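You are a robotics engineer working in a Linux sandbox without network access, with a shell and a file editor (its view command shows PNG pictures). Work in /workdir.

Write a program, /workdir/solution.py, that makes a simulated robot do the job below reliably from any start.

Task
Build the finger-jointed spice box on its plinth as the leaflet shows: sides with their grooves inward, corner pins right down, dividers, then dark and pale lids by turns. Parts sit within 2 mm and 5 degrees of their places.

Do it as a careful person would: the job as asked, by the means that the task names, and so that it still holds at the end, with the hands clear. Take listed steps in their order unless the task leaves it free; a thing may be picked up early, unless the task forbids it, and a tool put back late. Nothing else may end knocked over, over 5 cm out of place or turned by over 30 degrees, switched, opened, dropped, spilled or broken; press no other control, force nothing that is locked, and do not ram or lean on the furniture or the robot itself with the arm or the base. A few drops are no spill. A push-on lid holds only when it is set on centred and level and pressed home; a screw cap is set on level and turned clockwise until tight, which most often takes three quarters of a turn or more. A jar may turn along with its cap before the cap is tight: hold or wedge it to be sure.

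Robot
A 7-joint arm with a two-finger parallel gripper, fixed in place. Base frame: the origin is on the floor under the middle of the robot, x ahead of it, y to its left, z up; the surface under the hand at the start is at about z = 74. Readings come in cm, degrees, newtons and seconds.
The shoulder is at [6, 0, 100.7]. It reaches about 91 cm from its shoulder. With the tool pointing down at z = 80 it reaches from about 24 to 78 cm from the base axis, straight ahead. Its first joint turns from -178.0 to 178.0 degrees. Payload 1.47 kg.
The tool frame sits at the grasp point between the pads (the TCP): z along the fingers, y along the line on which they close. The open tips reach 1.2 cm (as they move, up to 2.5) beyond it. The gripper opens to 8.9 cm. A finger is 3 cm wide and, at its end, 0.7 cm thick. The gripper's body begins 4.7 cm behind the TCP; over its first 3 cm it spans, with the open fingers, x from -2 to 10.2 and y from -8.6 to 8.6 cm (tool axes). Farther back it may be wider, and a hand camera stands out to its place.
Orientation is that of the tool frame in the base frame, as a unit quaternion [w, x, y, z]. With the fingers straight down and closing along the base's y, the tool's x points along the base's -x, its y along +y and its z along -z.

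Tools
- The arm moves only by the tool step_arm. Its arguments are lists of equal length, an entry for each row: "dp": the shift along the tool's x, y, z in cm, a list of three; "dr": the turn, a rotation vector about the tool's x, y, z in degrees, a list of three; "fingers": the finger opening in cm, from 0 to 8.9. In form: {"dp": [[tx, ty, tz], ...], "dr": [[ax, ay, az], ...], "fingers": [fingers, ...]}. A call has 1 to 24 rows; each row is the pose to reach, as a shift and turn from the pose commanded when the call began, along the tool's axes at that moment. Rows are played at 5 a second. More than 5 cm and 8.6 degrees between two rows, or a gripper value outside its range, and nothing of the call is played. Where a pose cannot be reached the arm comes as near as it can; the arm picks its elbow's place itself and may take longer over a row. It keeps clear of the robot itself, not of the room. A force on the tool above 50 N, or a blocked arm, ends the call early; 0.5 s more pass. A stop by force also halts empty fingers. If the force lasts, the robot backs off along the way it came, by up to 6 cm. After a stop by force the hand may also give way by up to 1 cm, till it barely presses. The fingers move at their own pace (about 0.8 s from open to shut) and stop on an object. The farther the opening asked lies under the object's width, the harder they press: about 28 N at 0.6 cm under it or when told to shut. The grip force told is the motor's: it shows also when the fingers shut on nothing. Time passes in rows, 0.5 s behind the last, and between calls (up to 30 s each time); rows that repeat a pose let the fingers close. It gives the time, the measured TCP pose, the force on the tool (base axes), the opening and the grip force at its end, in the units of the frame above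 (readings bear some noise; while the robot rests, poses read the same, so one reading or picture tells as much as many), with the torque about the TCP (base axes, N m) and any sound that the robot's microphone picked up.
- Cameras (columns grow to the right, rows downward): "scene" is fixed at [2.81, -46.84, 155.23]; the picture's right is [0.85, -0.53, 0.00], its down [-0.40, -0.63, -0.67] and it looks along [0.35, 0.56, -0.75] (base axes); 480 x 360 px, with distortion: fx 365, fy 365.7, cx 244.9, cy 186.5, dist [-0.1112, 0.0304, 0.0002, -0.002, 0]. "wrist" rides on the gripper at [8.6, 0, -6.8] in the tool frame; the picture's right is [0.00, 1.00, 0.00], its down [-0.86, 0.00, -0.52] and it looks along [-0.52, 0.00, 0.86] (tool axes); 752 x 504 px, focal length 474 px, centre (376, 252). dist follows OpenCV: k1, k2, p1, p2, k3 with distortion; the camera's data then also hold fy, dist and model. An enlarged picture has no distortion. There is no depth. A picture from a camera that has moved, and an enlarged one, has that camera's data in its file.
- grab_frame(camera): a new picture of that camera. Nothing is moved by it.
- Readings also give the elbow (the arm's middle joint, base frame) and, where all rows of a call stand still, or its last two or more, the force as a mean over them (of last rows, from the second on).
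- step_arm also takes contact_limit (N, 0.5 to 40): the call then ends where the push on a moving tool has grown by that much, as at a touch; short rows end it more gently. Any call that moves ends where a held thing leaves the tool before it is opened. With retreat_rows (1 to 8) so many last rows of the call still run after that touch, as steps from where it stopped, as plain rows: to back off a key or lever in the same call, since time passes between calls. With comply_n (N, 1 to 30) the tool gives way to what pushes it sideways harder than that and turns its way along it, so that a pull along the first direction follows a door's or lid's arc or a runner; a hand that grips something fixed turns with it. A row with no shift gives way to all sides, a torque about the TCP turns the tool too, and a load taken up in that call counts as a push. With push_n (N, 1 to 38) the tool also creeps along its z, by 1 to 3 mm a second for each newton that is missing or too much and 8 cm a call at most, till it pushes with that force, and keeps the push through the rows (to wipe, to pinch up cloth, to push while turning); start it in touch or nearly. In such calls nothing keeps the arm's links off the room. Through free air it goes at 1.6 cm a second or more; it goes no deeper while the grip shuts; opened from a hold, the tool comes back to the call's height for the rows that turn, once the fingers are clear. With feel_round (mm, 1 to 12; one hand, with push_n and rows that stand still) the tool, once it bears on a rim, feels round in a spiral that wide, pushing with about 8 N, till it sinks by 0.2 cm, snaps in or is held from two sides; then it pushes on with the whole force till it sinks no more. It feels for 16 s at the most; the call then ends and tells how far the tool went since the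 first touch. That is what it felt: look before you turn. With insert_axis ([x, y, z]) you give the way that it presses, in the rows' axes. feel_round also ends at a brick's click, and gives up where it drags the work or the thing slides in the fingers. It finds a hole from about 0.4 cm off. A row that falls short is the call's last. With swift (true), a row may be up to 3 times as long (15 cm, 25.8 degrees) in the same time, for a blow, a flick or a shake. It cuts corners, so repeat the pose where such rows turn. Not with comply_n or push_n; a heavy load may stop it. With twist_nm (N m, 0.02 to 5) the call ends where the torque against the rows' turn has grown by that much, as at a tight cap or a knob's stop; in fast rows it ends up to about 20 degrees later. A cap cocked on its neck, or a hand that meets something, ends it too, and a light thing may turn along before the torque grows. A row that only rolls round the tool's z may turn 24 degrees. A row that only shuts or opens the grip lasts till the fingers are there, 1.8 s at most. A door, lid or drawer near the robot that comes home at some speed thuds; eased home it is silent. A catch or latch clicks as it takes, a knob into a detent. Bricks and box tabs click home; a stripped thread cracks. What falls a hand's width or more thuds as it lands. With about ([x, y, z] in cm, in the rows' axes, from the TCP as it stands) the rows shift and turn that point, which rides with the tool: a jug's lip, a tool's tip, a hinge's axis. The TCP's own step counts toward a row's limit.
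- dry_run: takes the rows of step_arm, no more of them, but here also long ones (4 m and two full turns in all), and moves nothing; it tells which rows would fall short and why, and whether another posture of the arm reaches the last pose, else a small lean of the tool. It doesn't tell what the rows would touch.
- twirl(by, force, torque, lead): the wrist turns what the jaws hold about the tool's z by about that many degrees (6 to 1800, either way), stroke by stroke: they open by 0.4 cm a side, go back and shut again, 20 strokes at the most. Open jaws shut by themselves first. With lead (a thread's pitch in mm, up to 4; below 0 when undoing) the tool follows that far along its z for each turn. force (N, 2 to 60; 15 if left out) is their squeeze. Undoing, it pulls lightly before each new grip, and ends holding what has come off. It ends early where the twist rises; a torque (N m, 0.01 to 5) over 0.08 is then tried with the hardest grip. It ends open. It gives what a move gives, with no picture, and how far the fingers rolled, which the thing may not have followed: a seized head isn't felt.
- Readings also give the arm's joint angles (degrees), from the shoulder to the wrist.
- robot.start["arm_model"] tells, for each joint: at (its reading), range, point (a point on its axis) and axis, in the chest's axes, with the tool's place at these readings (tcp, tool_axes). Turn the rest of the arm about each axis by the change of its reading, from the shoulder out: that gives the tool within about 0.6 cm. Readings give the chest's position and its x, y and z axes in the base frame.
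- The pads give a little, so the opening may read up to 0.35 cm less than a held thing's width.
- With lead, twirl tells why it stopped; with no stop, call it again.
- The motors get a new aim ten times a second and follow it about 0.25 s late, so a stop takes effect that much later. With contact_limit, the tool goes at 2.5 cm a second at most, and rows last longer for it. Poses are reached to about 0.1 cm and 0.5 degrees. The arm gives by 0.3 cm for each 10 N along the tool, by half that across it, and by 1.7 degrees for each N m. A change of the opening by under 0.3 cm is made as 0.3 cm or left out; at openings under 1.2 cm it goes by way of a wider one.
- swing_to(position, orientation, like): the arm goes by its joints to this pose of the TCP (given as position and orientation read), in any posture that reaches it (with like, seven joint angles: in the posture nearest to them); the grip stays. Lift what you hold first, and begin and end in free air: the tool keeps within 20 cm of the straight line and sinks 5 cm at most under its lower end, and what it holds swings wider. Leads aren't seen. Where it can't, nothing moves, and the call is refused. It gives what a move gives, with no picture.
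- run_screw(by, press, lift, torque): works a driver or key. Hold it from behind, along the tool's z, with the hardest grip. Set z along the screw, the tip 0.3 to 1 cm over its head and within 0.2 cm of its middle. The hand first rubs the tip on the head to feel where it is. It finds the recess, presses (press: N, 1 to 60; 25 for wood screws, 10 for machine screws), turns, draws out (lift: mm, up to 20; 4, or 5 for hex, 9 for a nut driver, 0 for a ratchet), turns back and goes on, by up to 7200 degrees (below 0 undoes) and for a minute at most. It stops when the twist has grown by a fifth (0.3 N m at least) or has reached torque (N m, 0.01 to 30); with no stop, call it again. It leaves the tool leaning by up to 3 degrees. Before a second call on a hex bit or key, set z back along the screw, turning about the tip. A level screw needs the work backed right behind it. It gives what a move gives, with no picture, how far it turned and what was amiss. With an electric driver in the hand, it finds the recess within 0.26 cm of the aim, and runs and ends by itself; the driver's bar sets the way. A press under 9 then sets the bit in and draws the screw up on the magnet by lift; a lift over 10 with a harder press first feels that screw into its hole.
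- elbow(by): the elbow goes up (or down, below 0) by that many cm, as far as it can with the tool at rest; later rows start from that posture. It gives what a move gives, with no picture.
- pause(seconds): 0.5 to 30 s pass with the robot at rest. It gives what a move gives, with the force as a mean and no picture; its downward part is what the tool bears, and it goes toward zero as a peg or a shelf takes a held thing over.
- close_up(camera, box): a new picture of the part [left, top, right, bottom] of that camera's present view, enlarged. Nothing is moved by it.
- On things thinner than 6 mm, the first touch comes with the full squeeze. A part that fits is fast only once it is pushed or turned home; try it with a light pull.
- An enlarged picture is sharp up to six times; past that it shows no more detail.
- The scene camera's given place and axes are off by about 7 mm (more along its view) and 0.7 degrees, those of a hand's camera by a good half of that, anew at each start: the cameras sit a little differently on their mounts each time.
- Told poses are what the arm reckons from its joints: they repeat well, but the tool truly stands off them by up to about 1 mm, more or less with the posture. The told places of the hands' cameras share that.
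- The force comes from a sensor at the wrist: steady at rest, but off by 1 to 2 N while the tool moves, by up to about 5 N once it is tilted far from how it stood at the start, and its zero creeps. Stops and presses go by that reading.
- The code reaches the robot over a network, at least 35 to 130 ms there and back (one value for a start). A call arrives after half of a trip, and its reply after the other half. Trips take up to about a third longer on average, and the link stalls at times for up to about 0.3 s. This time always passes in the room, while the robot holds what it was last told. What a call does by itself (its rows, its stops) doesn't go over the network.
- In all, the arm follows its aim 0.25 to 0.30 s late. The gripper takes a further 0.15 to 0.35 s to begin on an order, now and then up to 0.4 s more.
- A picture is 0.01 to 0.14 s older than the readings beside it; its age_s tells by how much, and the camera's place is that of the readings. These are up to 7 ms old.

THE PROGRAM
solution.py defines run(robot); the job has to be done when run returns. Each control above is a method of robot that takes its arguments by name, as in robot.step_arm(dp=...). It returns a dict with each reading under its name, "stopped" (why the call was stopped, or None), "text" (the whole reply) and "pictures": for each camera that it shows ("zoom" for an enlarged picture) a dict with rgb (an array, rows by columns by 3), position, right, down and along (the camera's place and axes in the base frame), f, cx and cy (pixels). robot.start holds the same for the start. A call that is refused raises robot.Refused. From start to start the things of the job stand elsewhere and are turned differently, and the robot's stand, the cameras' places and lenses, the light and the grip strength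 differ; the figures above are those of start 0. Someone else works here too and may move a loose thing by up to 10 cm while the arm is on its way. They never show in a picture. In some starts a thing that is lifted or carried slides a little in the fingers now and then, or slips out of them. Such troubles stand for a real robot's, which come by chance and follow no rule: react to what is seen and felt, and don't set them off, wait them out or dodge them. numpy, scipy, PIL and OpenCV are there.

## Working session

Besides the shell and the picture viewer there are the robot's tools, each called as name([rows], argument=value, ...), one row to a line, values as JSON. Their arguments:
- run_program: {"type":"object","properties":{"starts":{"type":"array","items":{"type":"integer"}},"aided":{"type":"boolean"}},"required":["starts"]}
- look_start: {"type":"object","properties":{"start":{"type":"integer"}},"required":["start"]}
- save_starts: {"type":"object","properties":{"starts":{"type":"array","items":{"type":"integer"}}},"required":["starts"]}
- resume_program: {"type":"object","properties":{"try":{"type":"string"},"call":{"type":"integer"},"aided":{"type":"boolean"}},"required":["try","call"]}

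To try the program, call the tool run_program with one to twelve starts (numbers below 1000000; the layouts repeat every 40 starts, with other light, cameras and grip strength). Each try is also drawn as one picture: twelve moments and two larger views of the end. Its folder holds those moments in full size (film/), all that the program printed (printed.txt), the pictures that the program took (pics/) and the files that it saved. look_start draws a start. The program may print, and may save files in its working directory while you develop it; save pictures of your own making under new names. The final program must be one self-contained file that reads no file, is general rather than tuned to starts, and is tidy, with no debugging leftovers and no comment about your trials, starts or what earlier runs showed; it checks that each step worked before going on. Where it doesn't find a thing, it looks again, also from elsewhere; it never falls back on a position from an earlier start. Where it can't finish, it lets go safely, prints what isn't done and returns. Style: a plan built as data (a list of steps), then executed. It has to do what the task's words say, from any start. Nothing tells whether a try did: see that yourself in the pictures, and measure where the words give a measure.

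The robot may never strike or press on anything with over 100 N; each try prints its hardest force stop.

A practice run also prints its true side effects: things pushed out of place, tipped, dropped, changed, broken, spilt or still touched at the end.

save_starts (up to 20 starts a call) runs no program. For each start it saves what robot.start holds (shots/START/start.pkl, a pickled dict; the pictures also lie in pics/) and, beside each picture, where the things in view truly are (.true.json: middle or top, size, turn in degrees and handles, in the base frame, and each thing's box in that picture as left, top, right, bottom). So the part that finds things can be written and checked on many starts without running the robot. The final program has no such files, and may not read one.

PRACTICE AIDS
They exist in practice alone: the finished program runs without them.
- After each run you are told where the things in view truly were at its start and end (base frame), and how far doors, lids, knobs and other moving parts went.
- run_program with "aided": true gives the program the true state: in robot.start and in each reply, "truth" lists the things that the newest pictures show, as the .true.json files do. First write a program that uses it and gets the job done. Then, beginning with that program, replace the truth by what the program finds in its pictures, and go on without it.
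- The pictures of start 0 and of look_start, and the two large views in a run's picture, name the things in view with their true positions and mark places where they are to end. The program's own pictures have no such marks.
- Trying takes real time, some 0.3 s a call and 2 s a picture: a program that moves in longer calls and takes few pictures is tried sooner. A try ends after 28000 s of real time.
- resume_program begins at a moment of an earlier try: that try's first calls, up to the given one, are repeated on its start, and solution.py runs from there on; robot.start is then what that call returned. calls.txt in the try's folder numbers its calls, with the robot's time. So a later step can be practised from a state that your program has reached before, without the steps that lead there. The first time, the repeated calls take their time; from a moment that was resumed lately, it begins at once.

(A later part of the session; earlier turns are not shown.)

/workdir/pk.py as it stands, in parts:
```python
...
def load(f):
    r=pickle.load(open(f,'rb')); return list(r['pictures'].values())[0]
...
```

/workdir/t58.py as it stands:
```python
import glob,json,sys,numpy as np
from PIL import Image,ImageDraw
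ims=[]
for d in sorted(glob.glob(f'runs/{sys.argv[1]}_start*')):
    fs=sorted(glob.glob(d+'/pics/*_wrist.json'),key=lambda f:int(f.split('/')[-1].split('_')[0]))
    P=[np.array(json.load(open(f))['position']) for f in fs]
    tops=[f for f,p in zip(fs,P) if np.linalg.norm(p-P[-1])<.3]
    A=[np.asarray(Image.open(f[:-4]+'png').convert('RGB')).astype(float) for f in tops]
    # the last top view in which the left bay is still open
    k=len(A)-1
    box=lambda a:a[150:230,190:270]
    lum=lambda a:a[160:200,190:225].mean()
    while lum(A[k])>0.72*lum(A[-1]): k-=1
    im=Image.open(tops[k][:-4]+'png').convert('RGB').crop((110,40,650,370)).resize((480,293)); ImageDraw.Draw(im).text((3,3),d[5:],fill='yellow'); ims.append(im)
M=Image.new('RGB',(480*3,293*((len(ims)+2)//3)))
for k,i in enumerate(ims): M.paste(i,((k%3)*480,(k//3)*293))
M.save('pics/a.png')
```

```bash
cd /workdir && cmp solution.py solution_v8.py && echo same && timeout 120 python3 t58.py 049; ls -la pics/a.png; cat chk.py | head -60
```

```text
same
-rw-r--r-- 1 agent agent 2046587 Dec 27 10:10 pics/a.png
import numpy as np,sys
# start: plinth x y yaw | L.. S.. C.. P.. D(dark) W(pale), each x y z yaw
def check(line):
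    head,*items=line.split(';'); s,px,py,pyaw=head.split(); p=np.array([float(px),float(py)]); a=np.radians(float(pyaw)+180)
    R=np.array([[np.cos(a),-np.sin(a)],[np.sin(a),np.cos(a)]])
    T={'L':[(0,-5.9,79.3,0),(0,5.9,79.3,180)],'S':[(11.45,0,79.3,90),(-11.45,0,79.3,-90)],'C':[(x,0,79.55,90) for x in(-5.5,0,5.5)],
       'P':[(x,y,79.65,0) for x in(-11.45,11.45) for y in(-5.9,5.9)],'D':[(8.25,0,83.3,90),(-2.75,0,83.3,90)],'W':[(2.75,0,83.3,90),(-8.25,0,83.3,90)]}
    worst=(0,''); wa=0; n={}
    for it in items:
        k,x,y,z,yaw=it.split(); q=R.T@(np.array([float(x),float(y)])-p); q=np.append(q,float(z))
        t=min(T[k],key=lambda t:np.linalg.norm(q-t[:3])); d=np.linalg.norm(q-t[:3]); worst=max(worst,(round(d,2),k)); n[k]=n.get(k,0)+1
        e=float(yaw)-np.degrees(a)-t[3]; m=360 if k in 'LS' else 180
        if k!='P': wa=max(wa,abs((e+m/2)%m-m/2))
    print(s,'worst cm',worst,'worst deg',round(wa,1),n)
for l in sys.stdin:
    if l.strip(): check(l.strip())
```

View /workdir/pics/a.png

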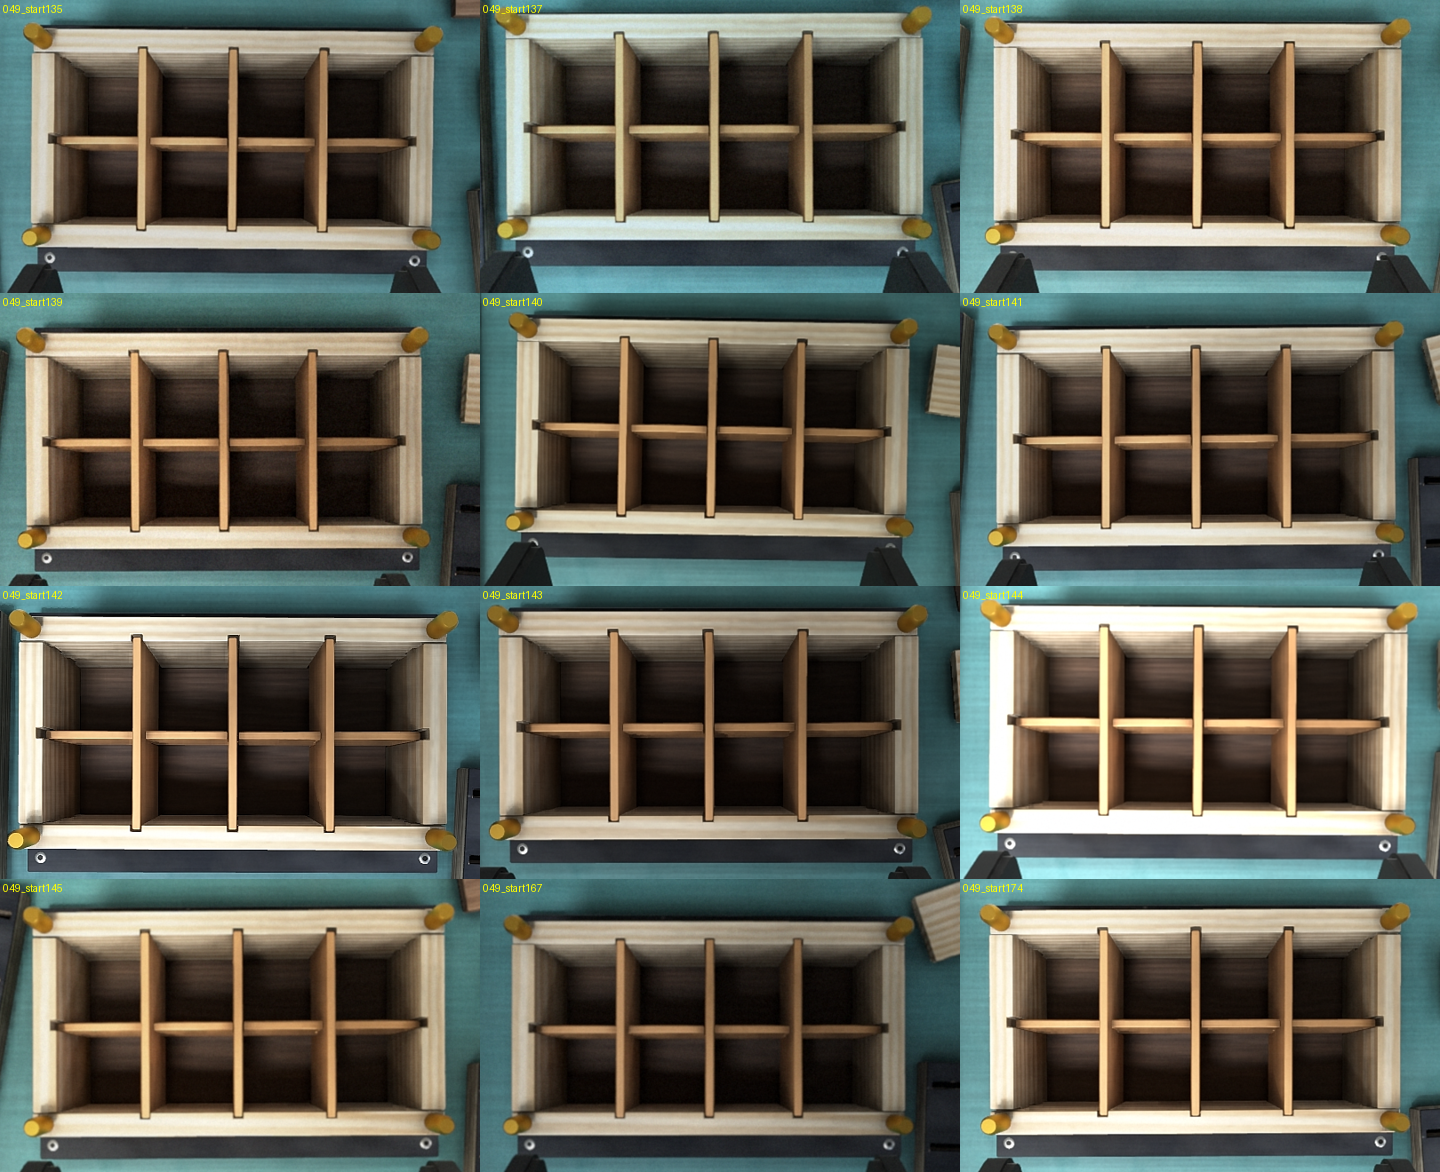

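```bash
cd /workdir && cat t58.py; ls -d */ | head -30; ls -d tries/049* runs/049* 2>/dev/null
```

```text
import glob,json,sys,numpy as np
from PIL import Image,ImageDraw
ims=[]
for d in sorted(glob.glob(f'runs/{sys.argv[1]}_start*')):
    fs=sorted(glob.glob(d+'/pics/*_wrist.json'),key=lambda f:int(f.split('/')[-1].split('_')[0]))
    P=[np.array(json.load(open(f))['position']) for f in fs]
    tops=[f for f,p in zip(fs,P) if np.linalg.norm(p-P[-1])<.3]
    A=[np.asarray(Image.open(f[:-4]+'png').convert('RGB')).astype(float) for f in tops]
    # the last top view in which the left bay is still open
    k=len(A)-1
    box=lambda a:a[150:230,190:270]
    lum=lambda a:a[160:200,190:225].mean()
    while lum(A[k])>0.72*lum(A[-1]): k-=1
    im=Image.open(tops[k][:-4]+'png').convert('RGB').crop((110,40,650,370)).resize((480,293)); ImageDraw.Draw(im).text((3,3),d[5:],fill='yellow'); ims.append(im)
M=Image.new('RGB',(480*3,293*((len(ims)+2)//3)))
for k,i in enumerate(ims): M.paste(i,((k%3)*480,(k//3)*293))
M.save('pics/a.png')
pics/
runs/
shots/
src/
src_v1/
src_v2/
src_v3/
src_v4/
src_v5/
src_v6/
src_v6pre/
src_v7/
start0/
runs/049_start135
runs/049_start137
runs/049_start138
runs/049_start139
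runs/049_start140
runs/049_start141
runs/049_start142
runs/049_start143
runs/049_start144
runs/049_start145
runs/049_start167
runs/049_start174
```

```bash
cd /workdir && ls runs/049_start142 runs/049_start142/film | head -50; echo; cat runs/049_start142/printed.txt | head -60; echo; head -5 runs/049_start142/calls.txt | cut -c1-300; grep -n -i "force\|stop" runs/049_start142/calls.txt | cut -c1-260 | head -30; find runs/049_start142 -name "*true*" | head
```

```text
runs/049_start142:
calls.txt
film
film.png
pics
printed.txt
solution.py

runs/049_start142/film:
00_0s.png
01_39s.png
02_98s.png
03_140s.png
04_200s.png
05_316s.png
06_436s.png
07_670s.png
08_817s.png
09_960s.png
10_1189s.png
11_1391s.png

corner pin 4: the pin does not go in
corner pin 4: stopped in row 4: the force on the tool passed its limit at 50 N (the readings are from after the stop); the commanded pose is now the measured one
cross divider 1: the cross divider is not where it was seen
the box is built

1 0.1 s grab_frame
2 1.7 s step_arm
3 4.9 s swing_to
4 6.1 s step_arm
5 6.1 s grab_frame
```

```bash
cd /workdir && for d in runs/049_start*; do echo "== $d"; cat $d/printed.txt | cut -c1-160; done | head -150; wc -l solution.py; grep -n "open(\|\.save\|truth\|pickle" solution.py | head
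```

```text
== runs/049_start135
the box is built
== runs/049_start137
pale lid on bay 2: stopped in row 4: the held thing left the tool; the commanded pose is now the measured one
pale lid on bay 4: the pale lid is not where it was seen
the box is built
== runs/049_start138
long divider: stopped in row 6: the held thing left the tool; the commanded pose is now the measured one
cross divider 1: stopped in row 5: the held thing left the tool; the commanded pose is now the measured one
cross divider 1: the cross divider is not where it was seen
cross divider 2: the cross divider does not go in
the box is built
== runs/049_start139
pale lid on bay 4: stopped in row 7: the held thing left the tool; the commanded pose is now the measured one
the box is built
== runs/049_start140
the box is built
== runs/049_start141
the box is built
== runs/049_start142
corner pin 4: the pin does not go in
corner pin 4: stopped in row 4: the force on the tool passed its limit at 50 N (the readings are from after the stop); the commanded pose is now the measured on
cross divider 1: the cross divider is not where it was seen
the box is built
== runs/049_start143
the box is built
== runs/049_start144
the box is built
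== runs/049_start145
the box is built
== runs/049_start167
pale lid on bay 2: stopped in row 5: the held thing left the tool; the commanded pose is now the measured one
pale lid on bay 2: the fingers missed the pale lid
the box is built
== runs/049_start174
the box is built
1872 solution.py
```

```bash
cd /workdir && python3 - <<'E'
import glob,json,numpy as np
from PIL import Image,ImageDraw
d='runs/049_start142'
calls=[l.split() for l in open(d+'/calls.txt')]
fs=sorted(glob.glob(d+'/pics/*_wrist.json'),key=lambda f:int(f.split('/')[-1].split('_')[0]))
print(len(calls),len(fs))
print(json.load(open(fs[0])).keys())
for f in fs:
    j=json.load(open(f)); print(f.split('/')[-1].split('_')[0],np.round(j['position'],1).tolist(),end=' | ')
E
```

```text
781 142
dict_keys(['position', 'right', 'down', 'along', 'f', 'cx', 'cy', 'age_s'])
000 [22.7, 35.9, 108.2] | 001 [22.7, 35.9, 108.2] | 006 [43.9, 26.3, 122.0] | 010 [51.7, 25.1, 122.0] | 015 [63.5, 25.0, 122.0] | 018 [51.4, 25.2, 103.0] | 020 [51.4, 11.6, 99.2] | 024 [51.4, 38.6, 99.2] | 026 [51.4, 25.1, 103.0] | 029 [62.0, 25.0, 98.6] | 034 [49.1, 25.2, 107.0] | 039 [49.2, 55.4, 121.7] | 044 [48.0, -2.8, 121.6] | 049 [64.0, -2.8, 121.7] | 054 [39.9, 5.3, 121.7] | 059 [48.4, 55.6, 121.7] | 064 [43.4, 2.1, 121.7] | 069 [48.4, 57.9, 96.0] | 074 [48.5, 61.9, 92.5] | 079 [48.5, 62.7, 88.6] | 082 [58.4, 32.5, 99.7] | 086 [58.5, 32.4, 98.0] | 090 [58.5, 32.4, 92.0] | 102 [49.1, 25.3, 107.0] | 107 [54.2, 55.6, 97.4] | 111 [54.2, 59.5, 93.7] | 116 [54.2, 60.8, 89.9] | 121 [45.2, 19.8, 101.0] | 124 [45.3, 19.7, 99.4] | 128 [45.3, 19.8, 93.4] | 140 [49.0, 25.2, 107.0] | 144 [37.1, 60.3, 94.5] | 149 [37.1, 64.4, 91.0] | 153 [37.0, 64.4, 87.0] | 157 [43.2, 38.3, 98.1] | 160 [43.2, 38.3, 96.4] | 163 [43.2, 38.3, 90.4] | 176 [49.1, 25.3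, 107.0] | 180 [42.8, 60.2, 94.5] | 185 [42.9, 64.2, 91.0] | 189 [42.8, 64.2, 87.0] | 192 [60.5, 12.0, 98.1] | 196 [60.4, 12.1, 96.4] | 199 [60.5, 12.1, 90.9] | 210 [49.1, 25.3, 107.0] | 215 [43.9, -21.4, 94.8] | 219 [47.3, -23.4, 94.7] | 223 [47.3, -23.4, 90.8] | 227 [53.4, 41.0, 100.3] | 243 [49.0, 25.3, 107.0] | 247 [39.1, -21.4, 94.9] | 252 [42.4, -23.5, 94.7] | 256 [42.4, -23.5, 90.8] | 260 [65.3, 41.0, 100.3] | 276 [49.0, 25.2, 107.0] | 280 [39.0, -16.6, 94.8] | 284 [42.4, -18.6, 94.8] | 288 [42.4, -18.6, 90.7] | 293 [53.5, 18.1, 100.3] | 310 [49.0, 25.3, 107.0] | 320 [49.1, 25.2, 107.0] | 324 [43.8, -16.5, 94.8] | 328 [47.2, -18.5, 94.7] | 332 [47.2, -18.5, 90.7] | 337 [66.5, 13.8, 100.2] | 341 [67.5, 13.6, 99.2] | 348 [67.3, 13.9, 97.3] | 354 [67.5, 13.7, 96.8] | 361 [68.1, 13.7, 96.1] | 366 [68.1, 13.7, 96.0] | 373 [68.6, 13.4, 94.5] | 378 [68.5, 13.5, 92.1] | 429 [48.2, 55.5, 121.7] | 433 [43.4, 2.1, 121.7] | 438 [39.1, -18.6, 121.7] | 442 [52.6, -23.5, 107.8] | 446 [35.4, -33.5, 107.8] | 450 [45.8, -4.8, 107.8] | 454 [49.0, 25.3, 107.0] | 459 [47.2, -23.4, 90.6] | 463 [50.2, -25.2, 86.1] | 467 [48.6, -24.3, 82.5] | 478 [48.2, 55.6, 121.7] | 483 [43.4, 2.1, 121.7] | 487 [39.8, -19.0, 121.8] | 491 [54.3, -24.2, 104.4] | 495 [37.0, -34.3, 104.3] | 499 [47.5, -5.5, 104.4] | 504 [49.0, 25.2, 107.0] | 508 [43.9, -21.1, 94.9] | 512 [47.4, -22.8, 94.8] | 516 [47.4, -22.8, 90.8] | 520 [65.2, 18.1, 100.4] | 535 [49.0, 25.3, 107.0] | 539 [59.6, 53.5, 98.7] | 543 [59.6, 56.9, 94.2] | 547 [59.6, 58.9, 90.6] | 551 [51.9, 28.9, 100.4] | 572 [49.0, 25.2, 107.0] | 576 [38.8, 6.9, 94.8] | 581 [48.1, 55.6, 121.7] | 585 [43.4, 2.0, 121.6] | 590 [38.6, 2.3, 121.7] | 594 [54.2, 2.1, 102.5] | 598 [41.2, 17.5, 102.5] | 602 [41.4, -13.2, 102.5] | 606 [49.1, 25.3, 107.0] | 611 [38.3, -2.4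, 94.8] | 615 [38.1, -6.4, 91.7] | 619 [38.0, -6.4, 87.7] | 623 [60.5, 25.3, 97.3] | 644 [49.1, 25.2, 107.0] | 649 [48.0, -2.8, 94.9] | 653 [47.6, -6.9, 90.5] | 657 [47.6, -6.8, 86.5] | 661 [60.5, 30.7, 96.2] | 682 [49.0, 25.3, 107.0] | 687 [43.1, -2.6, 94.8] | 691 [42.8, -6.6, 90.4] | 695 [42.8, -6.6, 86.5] | 699 [60.6, 19.6, 96.1] | 720 [49.0, 25.2, 107.0] | 725 [52.7, -13.5, 94.9] | 729 [56.4, -14.6, 88.6] | 733 [56.3, -14.8, 84.6] | 737 [58.0, 39.5, 95.4] | 751 [49.0, 25.3, 107.0] | 755 [63.8, -1.8, 95.9] | 759 [66.9, -4.1, 88.6] | 764 [66.9, -4.1, 84.6] | 768 [57.9, 34.1, 95.4] | 782 [49.0, 25.2, 107.0] | 786 [77.7, 7.8, 95.9] | 790 [81.2, 9.5, 88.4] | 794 [81.3, 9.4, 84.4] | 798 [60.3, 24.7, 95.5] | 813 [49.0, 25.3, 107.0] | 817 [80.0, -18.1, 98.8] | 821 [83.6, -19.2, 91.2] | 825 [84.9, -19.5, 87.4] | 829 [57.0, 18.3, 98.3] | 843 [49.1, 25.2, 107.0] | 
```

View /workdir/runs/049_start142/film.png

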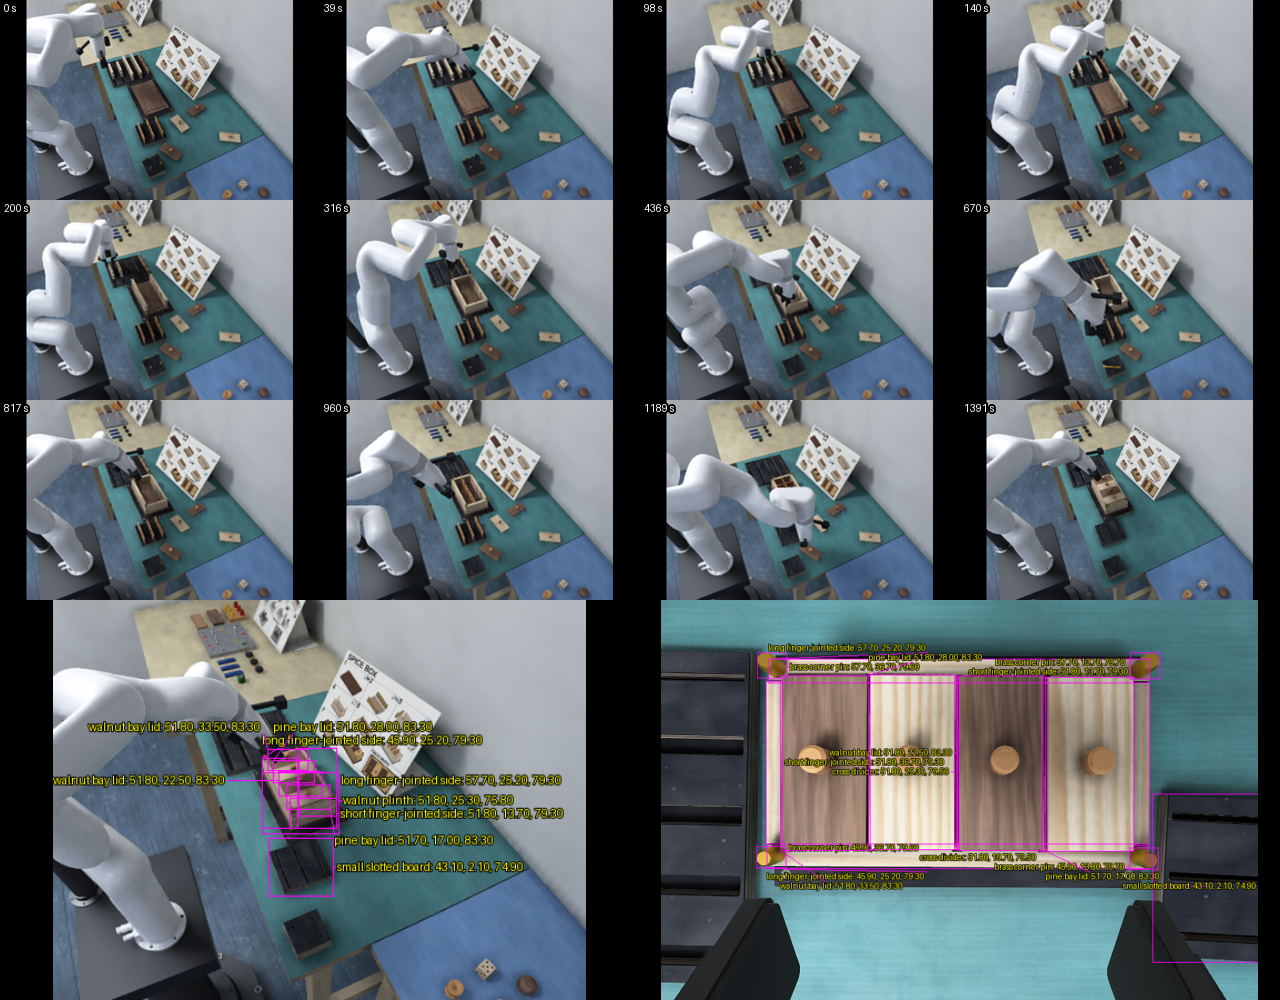

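```bash
cd /workdir && python3 - <<'E'
from PIL import Image,ImageDraw
d='runs/049_start142/pics/'
ks=[332,337,341,354,373,378,442,459,463,467,491,516]
M=Image.new('RGB',(470*3,315*4))
for n,k in enumerate(ks):
    im=Image.open(d+f'{k:03d}_wrist.png').convert('RGB').resize((470,315)); ImageDraw.Draw(im).text((3,3),str(k),fill='yellow'); M.paste(im,((n%3)*470,(n//3)*315))
M.save('pics/b142.png')
E
sed -n 300,450p runs/049_start142/calls.txt | awk '{printf "%s:%s:%s  ",$1,$2,$4}'
```

```text
300:500.7:step_arm  301:505.1:step_arm  302:509.5:step_arm  303:512.1:step_arm  304:513.9:step_arm  305:514.0:grab_frame  306:516.1:step_arm  307:520.5:step_arm  308:524.9:step_arm  309:527.2:step_arm  310:529.0:step_arm  311:529.0:grab_frame  312:531.0:step_arm  313:535.4:step_arm  314:539.8:step_arm  315:542.4:step_arm  316:544.2:step_arm  317:544.3:grab_frame  318:546.3:step_arm  319:550.7:step_arm  320:555.4:step_arm  321:557.2:step_arm  322:557.3:grab_frame  323:559.2:step_arm  324:563.6:step_arm  325:568.0:step_arm  326:570.6:step_arm  327:572.4:step_arm  328:572.5:grab_frame  329:574.5:step_arm  330:578.9:step_arm  331:581.5:step_arm  332:583.1:step_arm  333:583.2:grab_frame  334:585.2:step_arm  335:589.0:step_arm  336:591.1:pause  337:592.5:step_arm  338:595.7:step_arm  339:596.9:step_arm  340:598.9:pause  341:600.5:step_arm  342:601.7:step_arm  343:603.1:step_arm  344:604.5:step_arm  345:605.7:step_arm  346:607.5:step_arm  347:608.6:step_arm  348:610.3:step_arm  349:611.5:step_arm  350:613.2:step_arm  351:614.4:step_arm  352:616.1:step_arm  353:617.3:step_arm  354:619.0:step_arm  355:620.2:step_arm  356:621.9:step_arm  357:623.1:step_arm  358:624.8:step_arm  359:625.9:step_arm  360:627.6:step_arm  361:628.8:step_arm  362:630.6:step_arm  363:631.8:step_arm  364:633.5:step_arm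  365:634.7:step_arm  366:636.4:step_arm  367:637.5:step_arm  368:639.2:step_arm  369:640.4:step_arm  370:642.1:step_arm  371:643.3:step_arm  372:645.0:step_arm  373:646.2:step_arm  374:647.9:step_arm  375:649.1:step_arm  376:650.7:step_arm  377:652.1:step_arm  378:653.7:step_arm  379:655.9:step_arm  380:658.8:swing_to  381:660.8:step_arm  382:660.8:grab_frame  383:662.7:step_arm  384:665.0:swing_to  385:666.1:step_arm  386:666.2:grab_frame  387:668.0:step_arm  388:670.1:step_arm  389:670.2:grab_frame  390:673.0:step_arm  391:674.1:swing_to  392:675.3:step_arm  393:675.3:grab_frame  394:678.6:step_arm  395:679.5:swing_to  396:680.7:step_arm  397:680.7:grab_frame  398:686.0:step_arm  399:686.9:swing_to  400:688.1:step_arm  401:688.2:grab_frame  402:700.9:step_arm  403:702.9:swing_to  404:704.1:step_arm  405:704.2:grab_frame  406:736.3:step_arm  407:738.0:swing_to  408:739.1:step_arm  409:739.2:grab_frame  410:740.4:step_arm  411:743.0:step_arm  412:744.1:pause  413:744.1:grab_frame  414:745.3:step_arm  415:747.7:step_arm  416:748.9:step_arm  417:749.0:grab_frame  418:750.6:step_arm  419:754.0:step_arm  420:755.4:step_arm  421:760.8:step_arm  422:763.5:step_arm  423:764.7:step_arm  424:766.3:step_arm  425:769.0:step_arm  426:772.4:swing_to  427:774.3:step_arm  428:774.4:grab_frame  429:776.2:step_arm  430:778.3:swing_to  431:779.5:step_arm  432:779.5:grab_frame  433:781.4:step_arm  434:783.4:step_arm  435:783.5:grab_frame  436:786.2:step_arm  437:787.3:swing_to  438:788.5:step_arm  439:788.6:grab_frame  440:791.8:step_arm  441:792.6:swing_to  442:793.8:step_arm  443:793.9:grab_frame  444:799.1:step_arm  445:800.0:swing_to  446:801.2:step_arm  447:801.2:grab_frame  448:814.3:step_arm  449:816.0:swing_to  450:817.2:step_arm  
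```

View /workdir/pics/b142.png

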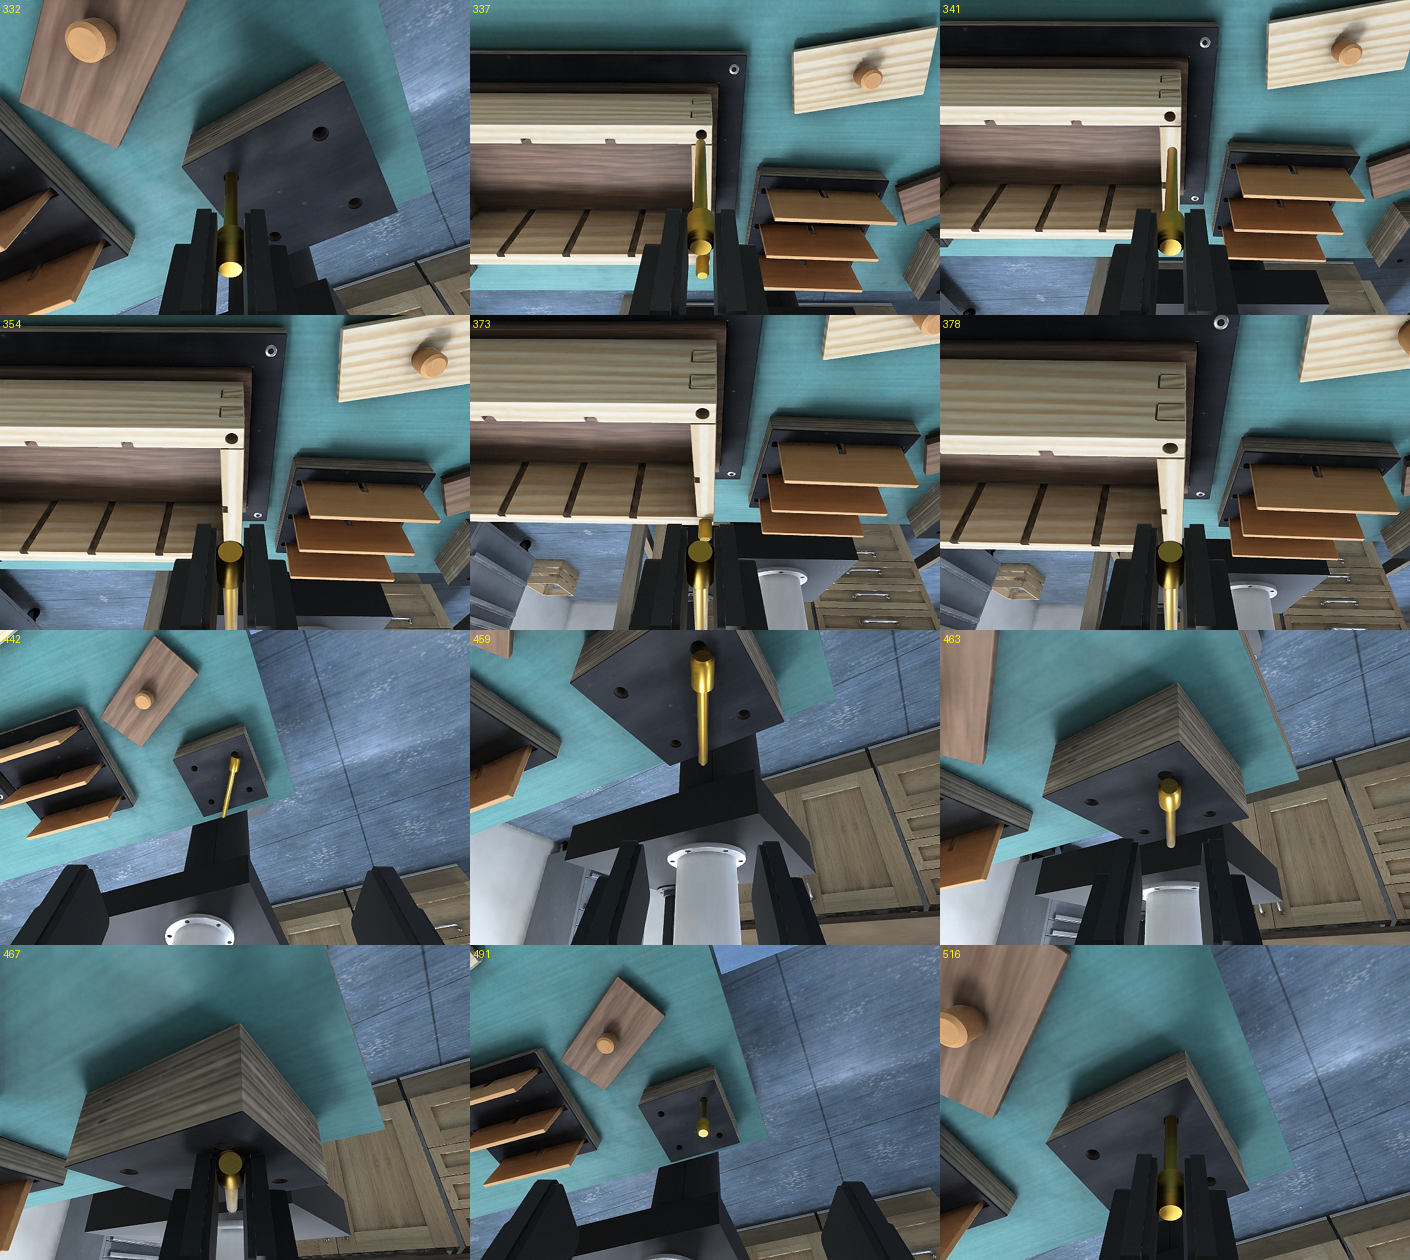

